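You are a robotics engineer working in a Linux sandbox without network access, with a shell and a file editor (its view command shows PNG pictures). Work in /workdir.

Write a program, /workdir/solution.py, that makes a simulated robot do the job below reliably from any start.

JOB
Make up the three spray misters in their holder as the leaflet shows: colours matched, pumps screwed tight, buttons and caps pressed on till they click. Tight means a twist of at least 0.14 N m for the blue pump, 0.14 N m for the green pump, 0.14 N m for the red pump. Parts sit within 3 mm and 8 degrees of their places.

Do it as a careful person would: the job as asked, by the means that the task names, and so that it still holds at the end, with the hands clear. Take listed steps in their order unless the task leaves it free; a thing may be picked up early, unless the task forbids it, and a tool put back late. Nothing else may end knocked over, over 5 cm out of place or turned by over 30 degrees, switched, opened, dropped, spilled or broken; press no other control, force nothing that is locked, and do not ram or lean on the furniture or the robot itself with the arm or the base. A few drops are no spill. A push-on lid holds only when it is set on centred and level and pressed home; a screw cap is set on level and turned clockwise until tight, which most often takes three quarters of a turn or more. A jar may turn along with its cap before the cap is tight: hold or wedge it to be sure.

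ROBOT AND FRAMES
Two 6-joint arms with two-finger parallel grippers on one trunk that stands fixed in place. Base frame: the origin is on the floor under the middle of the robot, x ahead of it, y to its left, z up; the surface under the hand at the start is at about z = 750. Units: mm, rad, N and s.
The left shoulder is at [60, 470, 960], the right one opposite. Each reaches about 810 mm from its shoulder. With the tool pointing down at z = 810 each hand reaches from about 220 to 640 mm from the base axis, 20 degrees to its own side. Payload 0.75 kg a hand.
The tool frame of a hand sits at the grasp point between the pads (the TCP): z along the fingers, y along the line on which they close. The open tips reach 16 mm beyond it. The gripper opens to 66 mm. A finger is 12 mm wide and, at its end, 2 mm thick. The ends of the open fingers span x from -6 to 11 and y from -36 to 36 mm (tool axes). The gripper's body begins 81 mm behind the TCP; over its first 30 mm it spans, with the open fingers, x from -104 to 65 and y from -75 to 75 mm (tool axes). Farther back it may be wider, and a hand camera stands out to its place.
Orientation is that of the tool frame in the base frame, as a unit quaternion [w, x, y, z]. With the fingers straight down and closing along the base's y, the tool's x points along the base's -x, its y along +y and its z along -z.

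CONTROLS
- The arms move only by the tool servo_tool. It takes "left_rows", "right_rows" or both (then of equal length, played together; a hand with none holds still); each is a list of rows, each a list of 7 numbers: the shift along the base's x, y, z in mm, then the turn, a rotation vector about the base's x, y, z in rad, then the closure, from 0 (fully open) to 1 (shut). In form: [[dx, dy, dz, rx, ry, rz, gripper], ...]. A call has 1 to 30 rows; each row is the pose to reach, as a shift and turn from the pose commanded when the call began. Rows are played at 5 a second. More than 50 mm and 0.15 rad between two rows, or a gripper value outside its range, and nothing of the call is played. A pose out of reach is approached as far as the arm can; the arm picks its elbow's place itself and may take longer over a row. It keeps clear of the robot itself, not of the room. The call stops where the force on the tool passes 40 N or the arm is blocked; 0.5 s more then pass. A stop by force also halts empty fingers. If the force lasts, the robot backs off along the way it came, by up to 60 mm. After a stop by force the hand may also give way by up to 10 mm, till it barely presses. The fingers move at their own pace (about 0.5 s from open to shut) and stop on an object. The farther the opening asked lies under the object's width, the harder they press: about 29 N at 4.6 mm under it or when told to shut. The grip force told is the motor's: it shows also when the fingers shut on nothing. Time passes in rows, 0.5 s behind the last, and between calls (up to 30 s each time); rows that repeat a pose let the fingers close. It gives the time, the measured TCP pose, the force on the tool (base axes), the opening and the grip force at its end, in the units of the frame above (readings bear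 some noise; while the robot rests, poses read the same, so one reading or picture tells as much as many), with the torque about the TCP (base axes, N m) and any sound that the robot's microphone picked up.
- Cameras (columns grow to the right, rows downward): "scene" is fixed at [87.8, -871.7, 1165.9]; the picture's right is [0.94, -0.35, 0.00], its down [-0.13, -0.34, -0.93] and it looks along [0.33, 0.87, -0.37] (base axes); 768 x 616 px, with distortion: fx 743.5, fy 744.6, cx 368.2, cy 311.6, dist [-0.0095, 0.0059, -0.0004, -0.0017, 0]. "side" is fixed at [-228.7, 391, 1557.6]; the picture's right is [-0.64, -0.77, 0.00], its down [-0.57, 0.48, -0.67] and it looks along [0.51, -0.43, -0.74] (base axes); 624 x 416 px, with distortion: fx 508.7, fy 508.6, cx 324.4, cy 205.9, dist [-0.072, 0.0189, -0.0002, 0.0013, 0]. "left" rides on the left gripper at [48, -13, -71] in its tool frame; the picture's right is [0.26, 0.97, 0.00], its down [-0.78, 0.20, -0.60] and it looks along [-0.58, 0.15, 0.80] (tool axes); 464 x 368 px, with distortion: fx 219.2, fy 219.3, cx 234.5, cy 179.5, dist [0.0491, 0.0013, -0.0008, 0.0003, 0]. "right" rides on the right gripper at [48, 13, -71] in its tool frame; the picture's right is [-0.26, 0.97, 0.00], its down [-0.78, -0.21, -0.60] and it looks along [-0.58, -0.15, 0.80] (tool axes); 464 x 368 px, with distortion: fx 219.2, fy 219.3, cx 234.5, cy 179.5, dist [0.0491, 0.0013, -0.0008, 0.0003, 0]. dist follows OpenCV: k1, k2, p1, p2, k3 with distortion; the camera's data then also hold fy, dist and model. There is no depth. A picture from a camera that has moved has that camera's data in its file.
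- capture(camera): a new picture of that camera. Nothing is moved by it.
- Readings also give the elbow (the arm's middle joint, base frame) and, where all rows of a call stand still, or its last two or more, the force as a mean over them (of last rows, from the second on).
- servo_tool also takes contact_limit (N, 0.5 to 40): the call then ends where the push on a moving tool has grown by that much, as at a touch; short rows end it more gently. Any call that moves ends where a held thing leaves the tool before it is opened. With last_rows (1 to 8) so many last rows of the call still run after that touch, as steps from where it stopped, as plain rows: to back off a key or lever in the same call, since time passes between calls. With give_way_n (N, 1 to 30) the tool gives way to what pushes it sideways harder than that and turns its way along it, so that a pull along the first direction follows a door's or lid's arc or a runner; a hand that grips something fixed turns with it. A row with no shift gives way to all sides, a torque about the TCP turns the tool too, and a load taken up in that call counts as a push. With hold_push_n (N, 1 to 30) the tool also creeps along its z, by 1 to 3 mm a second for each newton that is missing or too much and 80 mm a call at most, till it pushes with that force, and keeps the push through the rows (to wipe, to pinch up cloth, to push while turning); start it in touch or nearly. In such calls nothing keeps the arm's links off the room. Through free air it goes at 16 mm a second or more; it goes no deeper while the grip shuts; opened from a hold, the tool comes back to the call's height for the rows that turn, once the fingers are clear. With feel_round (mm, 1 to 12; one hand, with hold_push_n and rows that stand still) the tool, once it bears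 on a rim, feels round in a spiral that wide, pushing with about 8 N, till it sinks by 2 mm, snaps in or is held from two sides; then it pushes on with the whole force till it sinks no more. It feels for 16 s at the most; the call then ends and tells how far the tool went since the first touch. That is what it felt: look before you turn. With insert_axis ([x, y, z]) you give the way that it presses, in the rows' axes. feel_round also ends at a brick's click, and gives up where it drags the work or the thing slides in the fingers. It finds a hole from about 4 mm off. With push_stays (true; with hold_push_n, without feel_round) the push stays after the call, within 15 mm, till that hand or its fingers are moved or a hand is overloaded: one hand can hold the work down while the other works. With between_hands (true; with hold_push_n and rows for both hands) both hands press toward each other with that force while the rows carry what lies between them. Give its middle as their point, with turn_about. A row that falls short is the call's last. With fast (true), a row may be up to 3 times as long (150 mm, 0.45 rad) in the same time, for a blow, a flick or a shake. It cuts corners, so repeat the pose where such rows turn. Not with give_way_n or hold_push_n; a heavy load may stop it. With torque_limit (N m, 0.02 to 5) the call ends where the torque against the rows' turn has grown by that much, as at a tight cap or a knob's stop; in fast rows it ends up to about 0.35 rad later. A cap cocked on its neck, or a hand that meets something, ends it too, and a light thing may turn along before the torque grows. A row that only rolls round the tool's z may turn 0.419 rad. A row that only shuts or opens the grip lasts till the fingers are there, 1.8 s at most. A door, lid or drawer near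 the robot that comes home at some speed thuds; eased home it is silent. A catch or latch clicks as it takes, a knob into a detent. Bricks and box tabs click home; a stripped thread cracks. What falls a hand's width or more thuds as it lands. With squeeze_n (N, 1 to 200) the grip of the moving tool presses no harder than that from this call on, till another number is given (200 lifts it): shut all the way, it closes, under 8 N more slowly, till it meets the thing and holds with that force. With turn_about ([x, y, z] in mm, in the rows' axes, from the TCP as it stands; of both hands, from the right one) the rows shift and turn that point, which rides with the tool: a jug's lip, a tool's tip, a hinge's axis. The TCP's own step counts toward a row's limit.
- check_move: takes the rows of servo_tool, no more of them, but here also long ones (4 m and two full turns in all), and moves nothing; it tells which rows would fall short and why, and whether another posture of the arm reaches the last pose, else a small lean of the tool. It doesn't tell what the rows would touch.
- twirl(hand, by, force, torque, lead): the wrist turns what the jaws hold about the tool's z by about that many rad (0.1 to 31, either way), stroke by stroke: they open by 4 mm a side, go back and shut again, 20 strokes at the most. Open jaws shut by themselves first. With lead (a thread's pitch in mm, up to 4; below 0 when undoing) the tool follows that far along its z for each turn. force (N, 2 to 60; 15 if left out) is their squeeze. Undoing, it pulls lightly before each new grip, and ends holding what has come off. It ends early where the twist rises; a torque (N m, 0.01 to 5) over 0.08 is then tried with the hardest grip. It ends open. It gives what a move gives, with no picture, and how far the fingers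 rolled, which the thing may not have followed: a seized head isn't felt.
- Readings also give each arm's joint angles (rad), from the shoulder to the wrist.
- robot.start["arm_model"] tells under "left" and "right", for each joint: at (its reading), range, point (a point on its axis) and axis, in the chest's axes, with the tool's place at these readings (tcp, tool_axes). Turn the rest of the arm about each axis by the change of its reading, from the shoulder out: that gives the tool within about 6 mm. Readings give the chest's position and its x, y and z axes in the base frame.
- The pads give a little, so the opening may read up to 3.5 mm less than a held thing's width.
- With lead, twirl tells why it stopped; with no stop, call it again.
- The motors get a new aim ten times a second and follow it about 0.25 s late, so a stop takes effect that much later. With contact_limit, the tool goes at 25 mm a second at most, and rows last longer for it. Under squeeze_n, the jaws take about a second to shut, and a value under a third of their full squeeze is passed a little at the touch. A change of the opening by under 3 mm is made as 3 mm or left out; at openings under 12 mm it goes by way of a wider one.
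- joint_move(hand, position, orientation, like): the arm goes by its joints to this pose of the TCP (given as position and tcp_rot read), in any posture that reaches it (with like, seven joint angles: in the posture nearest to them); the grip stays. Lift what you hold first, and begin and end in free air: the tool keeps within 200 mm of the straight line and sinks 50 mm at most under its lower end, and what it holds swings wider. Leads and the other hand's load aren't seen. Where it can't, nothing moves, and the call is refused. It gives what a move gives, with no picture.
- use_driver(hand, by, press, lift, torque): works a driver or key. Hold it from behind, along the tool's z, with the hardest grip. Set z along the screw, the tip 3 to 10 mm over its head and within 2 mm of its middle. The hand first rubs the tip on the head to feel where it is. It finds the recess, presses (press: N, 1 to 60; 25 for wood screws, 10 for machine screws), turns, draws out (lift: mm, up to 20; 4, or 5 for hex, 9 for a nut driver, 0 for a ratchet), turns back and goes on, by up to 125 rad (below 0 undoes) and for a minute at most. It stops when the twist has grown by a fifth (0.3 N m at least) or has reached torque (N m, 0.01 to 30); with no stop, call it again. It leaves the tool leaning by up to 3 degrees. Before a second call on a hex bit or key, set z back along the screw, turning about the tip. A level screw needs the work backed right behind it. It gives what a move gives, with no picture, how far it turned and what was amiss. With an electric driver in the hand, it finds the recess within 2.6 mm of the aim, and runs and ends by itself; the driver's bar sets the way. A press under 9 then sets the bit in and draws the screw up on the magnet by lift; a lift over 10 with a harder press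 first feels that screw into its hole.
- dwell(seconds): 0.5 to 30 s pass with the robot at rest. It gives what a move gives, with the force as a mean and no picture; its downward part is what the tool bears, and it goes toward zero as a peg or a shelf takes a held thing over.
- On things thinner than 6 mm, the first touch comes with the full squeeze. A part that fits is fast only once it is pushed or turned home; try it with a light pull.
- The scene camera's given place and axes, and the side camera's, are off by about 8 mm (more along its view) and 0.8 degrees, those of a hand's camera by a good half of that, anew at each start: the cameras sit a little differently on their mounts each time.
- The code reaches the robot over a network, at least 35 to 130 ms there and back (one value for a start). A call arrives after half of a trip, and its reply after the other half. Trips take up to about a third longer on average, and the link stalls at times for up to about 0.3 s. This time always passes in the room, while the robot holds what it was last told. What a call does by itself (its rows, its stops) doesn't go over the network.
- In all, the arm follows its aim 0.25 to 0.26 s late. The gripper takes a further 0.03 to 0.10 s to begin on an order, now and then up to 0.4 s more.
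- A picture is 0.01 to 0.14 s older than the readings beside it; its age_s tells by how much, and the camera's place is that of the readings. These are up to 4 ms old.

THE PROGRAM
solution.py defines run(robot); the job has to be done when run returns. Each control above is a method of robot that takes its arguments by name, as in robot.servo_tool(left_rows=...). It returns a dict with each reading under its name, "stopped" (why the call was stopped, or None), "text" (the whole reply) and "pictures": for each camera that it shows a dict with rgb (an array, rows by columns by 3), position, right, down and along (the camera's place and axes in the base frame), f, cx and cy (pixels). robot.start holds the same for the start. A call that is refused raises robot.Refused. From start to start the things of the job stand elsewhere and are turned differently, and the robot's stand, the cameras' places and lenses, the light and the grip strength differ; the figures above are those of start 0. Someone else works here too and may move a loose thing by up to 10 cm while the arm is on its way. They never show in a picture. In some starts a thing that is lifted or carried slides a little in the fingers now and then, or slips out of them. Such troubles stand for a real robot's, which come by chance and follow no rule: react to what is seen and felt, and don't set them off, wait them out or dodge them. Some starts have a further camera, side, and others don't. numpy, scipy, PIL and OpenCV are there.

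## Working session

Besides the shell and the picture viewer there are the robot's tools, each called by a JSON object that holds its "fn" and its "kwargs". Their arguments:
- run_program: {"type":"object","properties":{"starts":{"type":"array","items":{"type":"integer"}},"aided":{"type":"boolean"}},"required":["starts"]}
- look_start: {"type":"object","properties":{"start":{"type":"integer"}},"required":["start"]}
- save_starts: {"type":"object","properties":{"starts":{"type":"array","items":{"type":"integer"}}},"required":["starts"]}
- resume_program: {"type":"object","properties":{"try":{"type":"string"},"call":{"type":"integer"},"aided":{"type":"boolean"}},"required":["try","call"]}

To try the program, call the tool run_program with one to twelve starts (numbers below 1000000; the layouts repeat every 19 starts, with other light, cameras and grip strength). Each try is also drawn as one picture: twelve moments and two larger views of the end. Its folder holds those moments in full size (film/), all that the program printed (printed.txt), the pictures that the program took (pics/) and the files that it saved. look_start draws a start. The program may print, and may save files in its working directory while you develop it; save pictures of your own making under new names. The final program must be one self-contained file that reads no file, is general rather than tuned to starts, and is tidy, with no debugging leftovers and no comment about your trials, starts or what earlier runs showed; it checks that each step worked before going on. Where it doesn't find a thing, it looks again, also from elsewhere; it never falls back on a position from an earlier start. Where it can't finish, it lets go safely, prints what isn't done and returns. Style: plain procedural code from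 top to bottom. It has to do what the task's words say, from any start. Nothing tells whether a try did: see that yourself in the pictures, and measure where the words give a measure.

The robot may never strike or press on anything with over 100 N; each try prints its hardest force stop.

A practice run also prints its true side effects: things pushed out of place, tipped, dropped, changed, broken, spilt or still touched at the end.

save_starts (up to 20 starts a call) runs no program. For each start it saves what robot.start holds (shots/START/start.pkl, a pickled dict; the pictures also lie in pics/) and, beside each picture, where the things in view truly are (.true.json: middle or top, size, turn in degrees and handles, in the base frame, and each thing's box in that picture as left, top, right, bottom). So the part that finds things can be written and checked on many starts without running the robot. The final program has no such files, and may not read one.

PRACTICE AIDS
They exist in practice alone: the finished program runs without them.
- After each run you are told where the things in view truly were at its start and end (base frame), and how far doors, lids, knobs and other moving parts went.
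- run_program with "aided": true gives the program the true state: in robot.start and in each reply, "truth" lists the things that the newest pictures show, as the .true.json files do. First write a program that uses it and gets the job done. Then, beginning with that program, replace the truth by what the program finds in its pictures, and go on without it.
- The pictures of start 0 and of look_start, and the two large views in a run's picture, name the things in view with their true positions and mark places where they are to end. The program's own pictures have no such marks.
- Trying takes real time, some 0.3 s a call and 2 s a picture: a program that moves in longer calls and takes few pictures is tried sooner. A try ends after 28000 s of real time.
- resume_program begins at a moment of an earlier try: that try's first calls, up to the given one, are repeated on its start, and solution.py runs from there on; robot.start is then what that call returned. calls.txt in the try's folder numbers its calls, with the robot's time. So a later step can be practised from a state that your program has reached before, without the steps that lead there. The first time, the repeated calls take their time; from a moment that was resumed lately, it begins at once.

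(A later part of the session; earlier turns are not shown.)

```bash
cd /workdir; cat src/h_holder.py src/i_job.py; cat dev/common.py
```

```text
# ---------------------------------------------------------------- dragging the holder

# A place of the holder is its x, y and turn. These are the changes of place among which a way is sought.
DRAGS = np.stack(np.meshgrid(np.arange(-240, 241, 10.), np.arange(-180, 181, 10.), np.arange(-16, 17) / 10, indexing='ij'), -1)
DRAG_SCALE = np.array([1., 1., 160.])


def holder_place(world):
    T = place_of(world.holder)
    return np.array([*T[:2, 3], heading(T[:3, 0])])


def holder_pose(place):
    return pose([*place[:2], TABLE], rot(place[2] * UP))


def free_table(world):
    """How far each point of the grid is from anything that lies on the table, and where the table's front edge is."""
    shades = np.sort(np.nan_to_num(world.shades, nan=-1.), 0)
    count = (shades >= 0).sum(0)
    shade = np.take_along_axis(shades, (len(shades) - 1 - count // 3)[None], 0)[0]
    edge = np.percentile(GRID[(cv2.blur(shade, (3, 1))[:, 40:-40] > 128).argmax(0), 0, 0], 30)
    beside = (np.abs(apply(inv(holder_pose(world.first_place)), GRID)[..., :2]) - np.divide(HOLDER_SIZE[:2], 2)).max(-1)
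    free = (shade > 128) | (beside < 10) | (beside < 18) & (count < 3) | (GRID[..., 0] < edge + 10)
    free = cv2.morphologyEx(free.astype(np.uint8), cv2.MORPH_CLOSE, np.ones((5, 5), np.uint8)) > 0
    free &= (GRID[..., 0] < GRID[beside < 12, 0].max()) & (GRID[..., 0] > 150)
    outside, inside = (5 * cv2.distanceTransform(cells.astype(np.uint8), cv2.DIST_L2, 5) for cells in (free, ~free))
    return outside - inside, edge


def spread_out(places, points):
    """Points of the holder's frame on the table, for each of many places."""
    c, s = np.cos(places[:, 2:]), np.sin(places[:, 2:])
    return np.stack([places[:, :1] + c * points[:, 0] - s * points[:, 1], places[:, 1:2] + s * points[:, 0] + c * points[:, 1]], -1)


def pockets_at(places):
    return spread_out(places, np.array([(x, POCKET_Y) for x in POCKET_X.values()]))


def strays(world, places):
    """How far each place is from where the holder stood at first, as a share of what is allowed."""
    change = places - world.first_place
    return np.maximum(np.hypot(*change.T[:2]) / 50, np.abs(wrapped(change[:, 2])) / np.radians(30))


def cost_for_work(world, places):
    """How awkward the work is with the holder at each place; under 100 it is easy enough."""
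    spans = {hand.name: np.linalg.norm(pockets_at(places) - hand.shoulder[:2], axis=-1) for hand in world.hands}
    bottler, topper = (spans[nearest_hand(world, world.trays[kind]).name] for kind in ('bottle', 'pump'))
    limits = [(np.minimum(*spans.values()).max(1), 540, 566, 2.5), (topper.max(1), 590, 675, .6), (bottler.min(1), 600, 640, 2.)]
    return sum(weight * np.maximum(span - easy, 0) + 100 * (span > most) for span, easy, most, weight in limits)


def cost_for_leaving(world, places):
    return 150 * np.maximum(strays(world, places) - .45, 0) + 100 * (strays(world, places) > .85)


def plan_way(world, cost):
    """The places by which the holder best goes to one of lower cost, keeping clear of what lies on the table."""
    places = DRAGS.reshape(-1, 3) + holder_place(world)
    room, edge = free_table(world)
    rim = np.vstack(rectangle(np.zeros(3), HOLDER_SIZE[:2], 1, GREY, 12.))[:, :2]
    gaps = np.vstack([sample(room, (spread_out(some, rim) - GRID[0, 0, :2])[..., ::-1] / 5) for some in np.array_split(places, 8)])
    risk = (np.maximum(15 - gaps, 0) ** 2).sum(1) / 100 + np.maximum(edge + 40 - places[:, 0], 0) / 3
    index, start = np.arange(len(places)).reshape(DRAGS.shape[:3]), len(places) // 2
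    inner, links = index[1:-1, 1:-1, 1:-1].ravel(), []
    for other in index[:3, :3, :3].ravel() - index[1, 1, 1]:
        a = inner[risk[inner + other] < risk[start] + 4]
        length = np.linalg.norm((places[start + other] - places[start]) * DRAG_SCALE)
        links.append([length * (1 + 2 * risk[a + other]), a, a + other])
    weight, a, b = np.hstack(links)
    spent, before = csgraph.dijkstra(coo_matrix((weight, (a.astype(int), b.astype(int))), (len(places),) * 2), indices=start, return_predecessors=True)
    overhang = np.maximum(edge + 45 - pockets_at(places)[..., 0].min(1), 0)
    total = cost(world, places) + .05 * spent + 3 * np.minimum(risk, 30) + 3 * overhang + 40 * (strays(world, places) > .75)
    way = [total.argmin()]
    while way[-1] != start:
        way.append(before[way[-1]])
    return places[way[::-1]] if total[way[0]] < total[start] - 30 else places[:0]


def holder_grips(world):
    """The tool's poses in the holder's frame and their widths: on a bottle, or on the wall behind an empty pocket."""
    for colour in GREEN, BLUE, RED:
        filled = any(abs(t.T[0, 3] - POCKET_X[colour]) < 30 for t in known(world, 'bottle') if t.parent is world.holder)
        y, z, width = (POCKET_Y, 88., 38.) if filled else (37.8, 26., 24.4)
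        for azimuth in HALF_TURNS:
            yield hand_pose([POCKET_X[colour], y, z], azimuth), width


def plan_hold(world, way):
    """The hand and grip that take the holder farthest along this way, and how many of its places that is."""
    but, best = [t for t in world.things if root_of(t) is world.holder], (1.5, None)
    for grip, width in holder_grips(world):
        for hand in world.hands:
            count = 0
            for place in way:
                T = holder_pose(place) @ grip
                if abs(swivel_of(hand, T)) > 2.3 or not list(usable(world, hand, [T], 40., width + 24, but)):
                    break
                count += 1
            score = count - abs(swivel_of(hand, holder_pose(way[0]) @ grip)) / 9 - abs(grip[0, 3]) / 300
            best = max(best, (score, (hand, grip, width, count)), key=lambda option: option[0])
    return best[1]


def drag(world, hand, grip, width, way):
    """Drags the holder a short stretch at a time, and lets go where it does not follow."""
    holder = world.holder
    load = [t for t in world.things if root_of(t) is holder]

    def goal():
        return place_of(holder) @ grip

    view = view_from(world, hand, raised(goal(), 60 if width < 30 else 105))
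    if not any(map(seen, load)):
        return find_holder(world, view)
    hand.closure = 1 - (width + 24) / OPEN
    if lower(world, hand, goal, PAD, looks=[90, 60, 35, 18], watch=load, longest=8.) > 5:
        raise Setback('something is in the way of the hand')
    set_fingers(world, hand, 0)
    for place in way[:0:-3][::-1]:
        D('DRAGGING', hand.gap, holder_place(world) * [1, 1, 57.3], 'to', place * [1, 1, 57.3], hand.force, true_of('holder', np.zeros(3)))
        if abs(hand.gap - width) > 6 or np.linalg.norm((holder_place(world) - place) * [1, 1, 0]) > 75:
            break
        held = inv(place_of(holder)) @ place_of(hand)
        level = pose([*held[:2, 3], grip[2, 3] + 1], rot(wrapped(heading(held[:3, 1]) - heading(grip[:3, 1])) * UP) @ grip[:3, :3])
        move(world, hand, holder_pose(place) @ level, 8.)
        now = place_of(hand) @ inv(held)
        reset(world, holder, holder_pose([*now[:2, 3], heading(now[:3, 0])]), [6., 6., 0, 0, 0, .07], None)
        view = look(world, hand)
        if not (seen(holder) or spot_holder(world, view)):
            break
    set_fingers(world, hand, min(OPEN, hand.gap + 20))
    move(world, hand, raised(place_of(hand), 60 if width < 30 else 100), 12.)
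    loosen(world, holder, SLID_ON_TOP)
    find_holder(world, look(world, hand))
    D('HOLDER', holder_place(world) * [1, 1, 57.3], true_of('holder', np.zeros(3)))


def shift_holder(world, cost):
    """Drags the holder, where need be, till its place costs little."""
    for _ in range(6):
        way = plan_way(world, cost) if cost(world, holder_place(world)[None])[0] >= 100 else []
        hold = plan_hold(world, way) if len(way) else None
        if hold is None:
            return
        hand, grip, width, count = hold
        D('DRAG', hand.name, way[0] * [1, 1, 57.3], way[-1] * [1, 1, 57.3], count, len(way), cost(world, way[[0, -1]]), grip[:3, 3])
        world.dragged = True
        drag(world, hand, grip, width, way[:count])


# ---------------------------------------------------------------- the job

STEPS = ('bottle', 'ring', 'tube', 'pump', 'button', 'cap')


def off_seat(world, part, colour):
    """How far a part lies to the side of this seat and above it."""
    shift = apply(inv(seat_place(world, part.kind, colour)), place_of(part)[:3, 3])
    return np.hypot(*shift[:2]), shift[2]


def carry(world, part, colour, tilts):
    plan = plan_grip(world, part, colour, tilts)
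    if plan is not None:
        D('plan', nm(part), colour, plan[0].name, np.degrees(plan[1:]))
        pick(world, plan[0], part, *plan[1:])
        put(world, plan[0], colour)
    return plan is not None


def bring(world, part, colour):
    """Takes a part to its seat. A far seat is reached by way of a free nearer one, from which the other hand takes over."""
    if carry(world, part, colour, (0, 10, 20)):
        return
    if part.kind in ('bottle', 'ring') and part.parent is None:
        for other in COLOURS:
            if other != colour and (part.kind, other) not in world.fitted and carry(world, part, other, (0, 10, 20)):
                break
    if not carry(world, part, colour, (0, 10, 20, 30, 40)):
        raise Setback('it is out of reach')


def check_seated(world, part, colour):
    """Looks at a part till it has been seen on its seat."""
    poses = search_poses(world, [grip_point(part)])
    for _ in range(3):
        if not seen(part):
            view_from(world, *next(poses))
    if not seen(part):
        lose_track(world, part, 'it is not to be seen on its seat')
    aside, above = off_seat(world, part, colour)
    D('SEATED', nm(part), round(aside, 1), round(above, 1), true_of(part.kind, place_of(part)[:3, 3]))
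    if not is_seated(world, part, colour):
        raise Setback('it sits askew')


def is_seated(world, part, colour):
    aside, above = off_seat(world, part, colour)
    return aside < 3 and above < (8. if part.kind == 'pump' else 4.) and (part.clicked or part.kind not in ('button', 'cap'))


def look_on_seats(world, kind, colour):
    """A part that was lost over a free seat may have dropped onto it."""
    for other in COLOURS:
        parent, local = seat_of(world, kind, other)
        spot = seat_place(world, kind, other)[:3, 3]
        if (kind, other) not in world.fitted and np.linalg.norm((spot - world.hint)[:2]) < 30:
            view = view_from(world, *next(search_poses(world, [spot])))
            for height in 0., 5., ENTRY[kind] if kind != 'tube' else 16.:
                part = new_thing(world, kind, colour if kind in COLOURED else None, raised(local, height), [.7, .7, 2.5, .03, .03, .03], parent)
                observe(world, view, part)
                if seen(part):
                    return
                forget(world, part)


def fit(world, kind, colour):
    hand = next((hand for hand in world.hands if hand.held is not None), None)
    if hand is not None:
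        part = hand.held
        put(world, hand, colour)
    else:
        if world.hint is not None:
            look_on_seats(world, kind, colour)
        shift_holder(world, cost_for_work)
        done = [id(t) for t in world.fitted.values()]
        begun = [t for t in known(world, kind, colour if kind in COLOURED else None) if t.parent is not None and id(t) not in done]
        part = begun[0] if begun else loose_part(world, kind, colour)
        if not is_seated(world, part, colour):
            bring(world, part, colour)
    check_seated(world, part, colour)
    if kind == 'pump':
        screw_tight(world, part)
    parent, local = seat_of(world, kind, colour)
    if kind == 'bottle':
        stand_upright(world, part, SEAT[kind])
    else:
        reset(world, part, local, [.3, .3, .5, .005, .005, 0], parent)
    world.fitted[kind, colour], world.hint = part, None


def back_off(world):
    for hand in world.hands:
        if not hand.parked:
            if hand.held is None:
                set_fingers(world, hand, min(OPEN, hand.gap + 12))
            move(world, hand, raised(place_of(hand), max(0, min(50, 1000 - place_of(hand)[2, 3]))), 10.)


def persist(world, name, action, *arguments):
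    """Tries a step till it works, backing off after each setback."""
    for world.attempt in range(7):
        try:
            if world.attempt:
                back_off(world)
            return action(world, *arguments)
        except (Setback, world.robot.Refused) as setback:
            print(f'{name}: {setback}')
            D('SETBACK', name, setback)
    raise Setback(f'gave up at the {name}')


def take_stock(world):
    left, right = world.hands
    survey(world, right, 'pump', ['tube', 'button', 'cap'])
    survey(world, left, 'ring', ['bottle'])
    if not known(world, 'holder'):
        raise Setback('the holder is not to be seen')
    add_rack(world)
    world.holder = known(world, 'holder')[0]
    world.first_place = holder_place(world)


def new_world(robot):
    world = Record(robot=robot, reply=robot.start, cov=np.zeros((0, 0)), things=[], spare=[], shades=[], trays={}, fitted={},
                   holder=None, hint=None, dragged=False, clicks=0, attempt=0, chance=np.random.default_rng(0))
    world.hands = [new_hand(world, name) for name in ('left', 'right')]
    return world


def work(world):
    if world.holder is None:
        persist(world, 'survey', take_stock)
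        checkpoint(world, 'survey')
    persist(world, 'holder', shift_holder, cost_for_work)
    for kind in STEPS:
        source = nearest_hand(world, world.trays[kind])
        for colour in sorted(COLOURS, key=lambda c: -np.linalg.norm(seat_place(world, 'bottle', c)[:3, 3] - source.shoulder)):
            if (kind, colour) not in world.fitted:
                checkpoint(world, f'{kind}{colour}')
                persist(world, f'{COLOURS[colour]} {kind}', fit, kind, colour)
    if world.dragged:
        checkpoint(world, 'return')
        persist(world, 'holder', shift_holder, cost_for_leaving)


def run(robot):
    world = new_world(robot)
    try:
        work(world)
    except Setback as setback:
        print(setback)
    for hand in world.hands:
        try:
            if hand.held is not None:
                put_back(world, hand)
            hand.closure = 0.
            park(world, hand)
        except (Setback, robot.Refused) as setback:
            print(f'{hand.name} hand: {setback}')
    missing = [f'{COLOURS[colour]} {kind}' for kind in STEPS for colour in COLOURS if (kind, colour) not in world.fitted]
    print('Not done: ' + ', '.join(missing) if missing else 'The three misters are made up.')
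# ---- dev harness
import pickle, sys, time, os, traceback
np.set_printoptions(precision=1, suppress=True, linewidth=220)
DEV = Record(n=0, pics=0, log=None, truth=None, draw=True, steps=False, drag=False, tcp=None, tcp0=None)
def D(*a):
    print(f'[{DEV.n}]', *a, file=DEV.log, flush=True)
class Proxy:
    def __init__(s, r): s.r = r; s.start = r.start; s.Refused = r.Refused
    def __getattr__(s, k):
        def f(**kw):
            DEV.n += 1
            o = getattr(s.r, k)(**kw)
            if o.get('stopped'): D('STOPPED', k, o['stopped'], '|', ' '.join(l for l in o['text'].split('\n') if ': [' not in l and 'finger_gap' not in l and 'gripper_force' not in l))
            elif 'sound' in o['text'] or 'heard' in o['text']: D('SOUND', [l for l in o['text'].split('\n') if 'sound' in l or 'heard' in l])
            if k == 'capture' and 'truth' in o:
                new = o['truth']['things'] if isinstance(o['truth'], dict) else o['truth']
                tcp = [np.array(o[h + '_position']) for h in ('left', 'right') if h + '_position' in o] or DEV.tcp
                for a, b in zip(DEV.truth or [], new):
                    A, B = np.array(a['centre']), np.array(b['centre'])
                    free = min(np.linalg.norm(B - p) for p in tcp) > 75 or min(np.linalg.norm(A - p) for p in DEV.tcp0) > 75
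                    if a['name'] == b['name'] and (np.linalg.norm(A - B) > 12 and free and not DEV.drag or abs(a['tilt'] - b['tilt']) > 12): D('TRUTH', a['name'], A, a['tilt'], '->', B, b['tilt'])
                DEV.truth, DEV.tcp0 = new, tcp
            if 'left_position' in o: DEV.tcp = [np.array(o[h + '_position']) for h in ('left', 'right')]
            return o
        return f
def nm(t): return t.kind[:3] + ('' if t.colour is None else 'RGB'[t.colour])
_look = look
def look(world, hand):
    v = _look(world, hand)
    near = sorted(world.things, key=lambda t: np.linalg.norm(grip_point(t) - place_of(hand)[:3, 3]) if t.kind in DRUMS else 90)
    D('look', hand.name[0], place_of(hand)[:3, 3], ' '.join(f'{nm(t)}:{t.support:.2f}' for t in near[:7] if t.support is not None),
      '' if hand.held is None else f'gap {hand.gap} held p={apply(hand.held.T, GRIP_HEIGHT[hand.held.kind] * UP)} ax={np.degrees(hand.held.T[:2, 2])}')
    if DEV.draw: cv2.imwrite(f'o{DEV.n:04d}.jpg', overlay(world, v), [1, 80])
    return v
def checkpoint(world, name):
    r = world.robot; world.robot = None
    pickle.dump((world, DEV.n), open(f'ck_{name}.pkl', 'wb')); world.robot = r
    D('CHECKPOINT', name)
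def restore(robot, path):
    world, DEV.n = pickle.load(open(path, 'rb')); world.robot = Proxy(robot)
    return world
def fresh(robot): return _new_world(Proxy(robot))
def true_of(kind, near):
    c = [t for t in DEV.truth or [] if t['name'].endswith(kind)]
    if not c: return None
    t = min(c, key=lambda t: np.linalg.norm(np.array(t['centre'][:2]) - near[:2]))
    return t['centre'], t['yaw'], t['tilt'], t['foot_top_z']
_run = run; _new_world = new_world
def run(robot):
    global new_world
    DEV.log = open('log.txt', 'w'); t = time.time()
    new_world = lambda r: restore(robot, RESUME) if RESUME else _new_world(Proxy(robot))
    try: (main if 'main' in globals() else _run)(robot)
    except Exception: D(traceback.format_exc()); print(traceback.format_exc()[-600:])
    print('calls', DEV.n, 'real', round(time.time() - t))
RESUME = None
def overlay(w,v,s=2,things=None):
    im=cv2.resize((255*(v.rgb[:,:,::-1]/255)**.7).astype('uint8'),None,fx=s,fy=s,interpolation=cv2.INTER_CUBIC)
    for c in cv2.findContours((v.blind>0).astype('uint8'),cv2.RETR_LIST,cv2.CHAIN_APPROX_SIMPLE)[0]: cv2.polylines(im,[c*s],True,(200,100,0),1)
    for t in things or w.things:
        if t.kind=='rack':continue
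        T=place_of(t);E,sh=visible_edges(w,v,t.kind,t.colour,T,t)
        if len(E)==0:continue
        u,n,g=in_picture(v.hand.lens,inv(camera_of(v.hand))@T,E);off,cl=find_edges(v.image,u,n,E[:,9],2)
        for a,o,ww in zip(u,off,cl): cv2.circle(im,tuple(np.round((a+.5)*s-.5).astype(int).tolist()),1,(0,255,255) if ww>.25 and abs(o)<.9 else (255,0,255),-1)
        if t.support is not None: cv2.putText(im,f'{t.support:.2f}',tuple((u.max(0)*s).astype(int).tolist()),0,.4,(0,255,0),1)
    return im
def trace(world, hand, miss, drop, went, behind):
    if DEV.steps or behind > 9: D('   step', miss, f'drop {drop:.1f} went {went:.1f} behind {behind:.1f} F', hand.force)
def extra(o): return ' '.join(l for l in o['text'].split('\n') if ': [' not in l and 'finger_gap' not in l and 'gripper_force' not in l)
_fit_mount = fit_mount; _survey = survey
_take = take_picture
def survey(world, hand, *kinds):
    global take_picture
    rec = []
    def take_picture(w, h):
        v = _take(w, h); rec.append(({k: x for k, x in w.reply.items()}, v.rgb)); return v
    try: _survey(world, hand, *kinds)
    finally: take_picture = _take
    pickle.dump((world.robot.start, rec), open(f'survey_{hand.name}.pkl', 'wb'))
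    D('FOUND', ' '.join(f'{nm(t)}{place_of(t)[:2, 3].round().astype(int).tolist()}{t.hits}/{t.misses}'.replace(' ', '') for t in world.things))

_drag = drag
def drag(*a):
    DEV.drag = True
    try: return _drag(*a)
    finally: DEV.drag = False
```

```bash
cd /workdir; for s in 3 7; do echo == $s; grep -v -e " look " -e CHECKP -e "  step" runs/017_start$s/log.txt | cut -c1-260; done
```

```text
== 3
[11] FOUND hol[497,-114]6/0 pumR[550,-395]8/0 pumB[557,-324]5/0 pumG[543,-467]6/0 but[502,-380]4/0 but[507,-319]4/0 cap[461,-337]4/0 cap[455,-397]4/0 tub[612,-339]1/0 tub[612,-338]1/0 but[496,-441]3/0 cap[449,-459]3/0 tub[606,-399]2/0 tub[600,-461]2/0
[22] FOUND hol[493,-113]10/0 pumR[548,-394]8/0 pumB[555,-322]5/0 pumG[542,-465]6/0 but[500,-379]4/0 but[505,-318]4/0 cap[459,-336]4/0 cap[453,-397]4/0 tub[610,-337]1/0 tub[610,-336]1/0 but[495,-440]3/0 cap[448,-458]3/0 tub[605,-397]2/0 tub[599,-459]2/0 rinR[47
[22] DRAG right [ 492.7 -113.2   34. ] [ 372.7 -133.2   85.6] 13 13 [786.7   0. ] [ 3.  37.8 36. ]
[39] DRAGGING 25.0 [ 492.6 -113.1   34. ] to [ 462.7 -113.2   34. ] [-1.2 -2.   0.5] ([486.0, -103.0, 767.0], 35.0, 0, [750.0, 784.0])
[41] DRAGGING 25.0 [ 470.  -122.1   33.9] to [ 432.7 -113.2   51.2] [13.1  9.1 -5.7] ([464.0, -113.0, 767.0], 35.0, 0, [750.0, 784.0])
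[43] DRAGGING 25.1 [ 437.3 -124.5   47. ] to [ 402.7 -113.2   68.4] [ 8.6  6.8 -7.2] ([431.0, -117.0, 767.0], 48.0, 0, [750.0, 784.0])
[48] HOLDER [ 401.4 -122.1   64. ] ([395.0, -115.0, 767.0], 65.0, 0, [750.0, 784.0])
[48] DRAG right [ 401.4 -122.1   64. ] [ 371.4 -132.1   86.9] 5 5 [261.3   0. ] [ 3.  37.8 36. ]
[69] DRAGGING 25.0 [ 401.2 -123.1   64.1] to [ 401.4 -122.1   69.7] [2.7 4.2 4.3] ([395.0, -115.0, 767.0], 65.0, 0, [750.0, 784.0])
[71] DRAGGING 25.0 [ 399.6 -125.3   66.4] to [ 371.4 -132.1   86.9] [ 6.6  6.8 -9. ] ([394.0, -118.0, 767.0], 68.0, 0, [750.0, 785.0])
[76] HOLDER [ 366.1 -133.2   84.7] ([360.0, -127.0, 767.0], 86.0, 0, [750.0, 784.0])
[76] plan botB 0 left [-29.1  10. ]
[91] gap 20.9
[120] LOWERED botB -0.5 [ 0.4 -2.2  1.4]
[123] TRUTH blue bottle [361. -26. 846.] 0 -> [362. -26. 822.] 0
[123] plan botB 2 right [54.9  0. ]
[138] gap 20.5
[166] LOWERED botB 0.3 [0.9 0.8 1.6]
[169] TRUTH blue bottle [ 348. -227.  846.] 1 -> [ 348. -226.  822.] 0
[169] SEATED botB 0.3 0.1 ([348.0, -226.0, 822.0], -92.0, 0, [762.0, 882.0])
[169] plan botG 0 left [-14.8  10. ]
[184] gap 20.4
[214] LOWERED botG -0.1 [ 3.5 -5.1  1.6]
[217] TRUTH green bottle [361. -26. 845.] 1 -> [362. -26. 822.] 0
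[217] plan botG 1 right [54.7  0. ]
[231] gap 20.5
[259] LOWERED botG -0.3 [-0.5 -0.9  1.8]
[262] TRUTH green bottle [ 355. -127.  847.] 0 -> [ 355. -127.  822.] 0
[262] SEATED botG 0.3 -0.4 ([355.0, -127.0, 822.0], -93.0, 0, [762.0, 882.0])
[262] plan botR 0 left [-22.4  10. ]
[278] gap 20.8
[307] LOWERED botR 0.5 [ 2.6 -3.6  1.9]
[310] TRUTH red bottle [361. -27. 840.] 1 -> [362. -27. 822.] 0
[310] SEATED botR 0.7 -0.7 ([362.0, -27.0, 822.0], -96.0, 0, [762.0, 882.0])
[310] plan rinB 0 left [-28.  10.]
[327] gap 34.4
[349] LOWERED rinB 21.4 [-1.2  2.5  8.3]
[354] TRUTH blue neck ring [363. -27. 887.] 1 -> [362. -28. 905.] 23
[377] LOWERED rinB 20.1 [ 1.1 -3.   8.8]
[407] LOWERED rinB 20.1 [ 0.  -1.   8.1]
[432] LOWERED rinB 19.5 [ 4.4 -6.4  8.6]
[459] LOWERED rinB 18.0 [ 4.2 -5.7 10.2]
[465] SETBACK blue ring it does not go onto its seat
[482] TRUTH blue neck ring [463. 256. 807.] 15 -> [461. 254. 758.] 0
[482] SETBACK blue ring its seat is out of reach with this grip
[484] plan rinB 0 left [-28.  10.]
[498] gap 34.0
[522] LOWERED rinB 1.2 [ 4.9 -8.6  4.2]
[525] plan rinB 2 right [54.6  0. ]
[540] gap 33.9
[563] LOWERED rinB 22.5 [ 0.4 -0.2 12.3]
[583] LOWERED rinB 23.0 [-1.9 -1.3 10.9]
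[610] LOWERED rinB 1.4 [0.7 0.3 2.1]
[613] SEATED rinB 0.7 0.5 ([348.0, -226.0, 860.0], -127.0, 0, [856.0, 865.0])
[613] plan rinG 0 left [-34.7  10. ]
[628] gap 34.1
[653] LOWERED rinG 1.1 [ 3.6 -5.4  3.9]
[656] plan rinG 1 right [54.7  0. ]
[670] gap 33.6
[692] LOWERED rinG 22.9 [ 1.   1.5 11.5]
[721] LOWERED rinG 1.1 [1.1 1.9 1.5]
[724] SEATED rinG 0.1 0.4 ([355.0, -127.0, 860.0], -125.0, 0, [856.0, 865.0])
[724] plan rinR 0 left [-20.  10.]
[741] gap 34.3
[765] LOWERED rinR 0.8 [ 4.7 -7.6  3.9]
[768] SEATED rinR 0.7 1.1 ([363.0, -29.0, 860.0], -130.0, 0, [856.0, 865.0])
[768] plan tub 0 right [8. 0.]
[785] gap 21.5
[823] LOWERED tub 6.8 [0.7 3.1 0.9]
[826] TRUTH dip tube [363. -29. 939.] 1 -> [363. -27. 827.] 0
[826] SEATED tub 0.0 0.6 ([363.0, -27.0, 827.0], -55.0, 0, [770.0, 885.0])
[826] plan tub 1 right [1.7 0. ]
[840] gap 21.8
[881] LOWERED tub 7.0 [-0.1 -0.6  2.6]
[884] TRUTH dip tube [ 354. -128.  942.] 1 -> [ 355. -127.  827.] 0
[884] SEATED tub 0.0 0.5 ([355.0, -127.0, 827.0], -57.0, 0, [770.0, 885.0])
[918] SETBACK blue tube it is not to be found
[954] SETBACK blue tube it is not to be found
[990] SETBACK blue tube it is not to be found
[1026] SETBACK blue tube it is not to be found
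[1062] SETBACK blue tube it is not to be found
[1098] SETBACK blue tube it is not to be found
[1134] SETBACK blue tube it is not to be found
== 7
[11] FOUND hol[457,-117]6/0 pumB[482,-390]8/0 pumR[478,-462]6/0 pumG[474,-534]6/0 but[433,-387]4/0 tub[538,-402]1/0 tub[538,-402]1/0 but[425,-510]3/0 but[429,-449]3/0 cap[383,-467]2/0 cap[386,-406]2/0 tub[534,-464]1/0 tub[534,-464]1/0 cap[379,-529]1/0
[22] FOUND hol[460,-114]9/0 pumB[484,-387]8/0 pumR[480,-459]6/0 pumG[475,-531]6/0 but[435,-384]4/0 tub[540,-399]1/0 tub[540,-399]1/0 but[427,-507]3/0 but[431,-445]3/0 cap[385,-464]2/0 cap[388,-403]2/0 tub[536,-461]1/0 tub[536,-461]1/0 cap[381,-525]1/0 rinR[438
[22] DRAG right [ 459.6 -113.9  -84.7] [ 409.6 -133.9  -67.5] 6 6 [316.5   0. ] [-3.  37.8 36. ]
[38] DRAGGING 25.0 [ 459.4 -114.9  -84.8] to [ 439.6 -113.9  -84.7] [-7.9 -5.9  2.1] ([454.0, -107.0, 767.0], -84.0, 0, [750.0, 784.0])
[43] HOLDER [ 447.  -121.5  -85.9] ([442.0, -114.0, 767.0], -86.0, 0, [750.0, 784.0])
[43] DRAG right [ 447.  -121.5  -85.9] [ 407.  -131.5  -68.7] 5 5 [276.5   0. ] [-3.  37.8 36. ]
[61] DRAGGING 25.0 [ 446.9 -122.   -85.9] to [ 437.  -121.5  -85.9] [-8.5 -7.5  1.7] ([442.0, -114.0, 767.0], -86.0, 0, [750.0, 784.0])
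[66] HOLDER [ 441.8 -124.9  -86.6] ([437.0, -117.0, 767.0], -86.0, 0, [750.0, 784.0])
[66] DRAG right [ 441.8 -124.9  -86.6] [ 391.8 -134.9  -80.8] 6 6 [263.3   0.1] [-3.  37.8 36. ]
[85] DRAGGING 25.0 [ 441.7 -125.2  -86.5] to [ 421.8 -124.9  -86.6] [1.1 0.4 5.2] ([437.0, -117.0, 767.0], -86.0, 0, [750.0, 784.0])
[90] HOLDER [ 427.8 -130.7  -87.9] ([423.0, -123.0, 767.0], -88.0, 0, [750.0, 784.0])
[90] DRAG right [ 427.8 -130.7  -87.9] [ 407.8 -130.7  -70.7] 4 4 [228.7   0. ] [-3.  37.8 36. ]
[108] DRAGGING 25.0 [ 427.8 -131.2  -87.8] to [ 407.8 -130.7  -70.7] [-6.3 -6.   3.6] ([423.0, -123.0, 767.0], -88.0, 0, [750.0, 784.0])
[113] HOLDER [ 411.7 -132.8  -79.6] ([407.0, -124.0, 767.0], -79.0, 0, [750.0, 784.0])
[113] plan botR 2 left [-29.7  10. ]
[129] gap 20.9
[158] LOWERED botR -1.1 [ 6.6 -8.8  3.1]
[161] TRUTH red bottle [391. -26. 846.] 1 -> [393. -25. 822.] 0
[161] plan botR 0 right [52.7  0. ]
[180] gap 20.7
[208] LOWERED botR 0.3 [1.3 0.9 2.4]
[211] TRUTH red bottle [ 431. -221.  845.] 1 -> [ 431. -221.  822.] 0
[211] SEATED botR 0.2 0.1 ([431.0, -221.0, 822.0], -78.0, 0, [762.0, 882.0])
[211] plan botG 2 left [322.9  10. ]
[227] gap 20.9
[255] LOWERED botG -1.1 [ 5.  -5.5  6.3]
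[259] TRUTH green bottle [393. -24. 846.] 0 -> [392. -25. 822.] 0
[259] plan botG 1 right [52.7  0. ]
[277] gap 20.9
[303] LOWERED botG 0.2 [1.1 0.4 2. ]
[306] TRUTH green bottle [ 409. -124.  846.] 1 -> [ 411. -123.  822.] 0
[306] SEATED botG 0.1 -0.0 ([411.0, -123.0, 822.0], -78.0, 0, [762.0, 882.0])
[306] plan botB 2 left [-36.3  10. ]
[322] gap 20.9
[347] LOWERED botB 17.5 [ 3.8 -3.  11.3]
[378] LOWERED botB -1.1 [ 2.8 -2.9  3.6]
[381] TRUTH blue bottle [390. -24. 844.] 1 -> [392. -25. 822.] 0
[381] SEATED botB 0.6 -0.7 ([392.0, -25.0, 822.0], -79.0, 0, [762.0, 882.0])
[381] plan rinR 2 left [-27.6  10. ]
[396] gap 34.4
[424] LOWERED rinR 25.9 [-0.4  1.9  8.8]
[456] LOWERED rinR 1.4 [ 1.6 -3.3  8.7]
[461] plan rinR 0 right [52.5  0. ]
[480] gap 34.4
[510] LOWERED rinR 0.1 [-0.3  0.   1.8]
[513] SEATED rinR 0.1 -0.2 ([430.0, -222.0, 860.0], -142.0, 0, [856.0, 865.0])
[513] plan rinG 2 left [-42.5  10. ]
[529] gap 33.8
[547] LOWERED rinG 24.1 [ 2.8 -4.6 10. ]
[576] LOWERED rinG 1.3 [ 1.8 -3.5  1.8]
[579] plan rinG 1 right [52.4  0. ]
[599] gap 34.4
[629] LOWERED rinG 0.7 [1.3 1.8 0.6]
[632] SEATED rinG 0.3 0.3 ([411.0, -124.0, 860.0], -110.0, 0, [856.0, 865.0])
[632] plan rinB 2 left [-35.7  10. ]
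[647] gap 34.4
[671] LOWERED rinB 25.0 [ 3.8 -6.  10.5]
[702] LOWERED rinB 1.1 [ 3.1 -3.6  5.3]
[706] SEATED rinB 0.3 1.5 ([394.0, -27.0, 860.0], -118.0, 0, [856.0, 865.0])
[711] plan tub 2 right [-6.1  0. ]
[726] gap 21.8
[768] LOWERED tub 7.8 [5.8 7.6 2.3]
[771] TRUTH dip tube [392. -28. 926.] 2 -> [394. -25. 827.] 0
[771] SEATED tub 0.0 -0.6 ([394.0, -25.0, 827.0], -110.0, 0, [770.0, 885.0])
[805] SETBACK green tube it is not to be found
[841] SETBACK green tube it is not to be found
[877] SETBACK green tube it is not to be found
[881] plan tub 1 right [ 0.1 30. ]
[885] SETBACK green tube it is not where it was
[901] plan tub 1 right [ 0.1 30. ]
[905] SETBACK green tube it is not where it was
[921] plan tub 1 right [ 0.2 30. ]
[925] SETBACK green tube it is not where it was
[941] plan tub 1 right [ 0.2 30. ]
[945] SETBACK green tube it is not where it was
```

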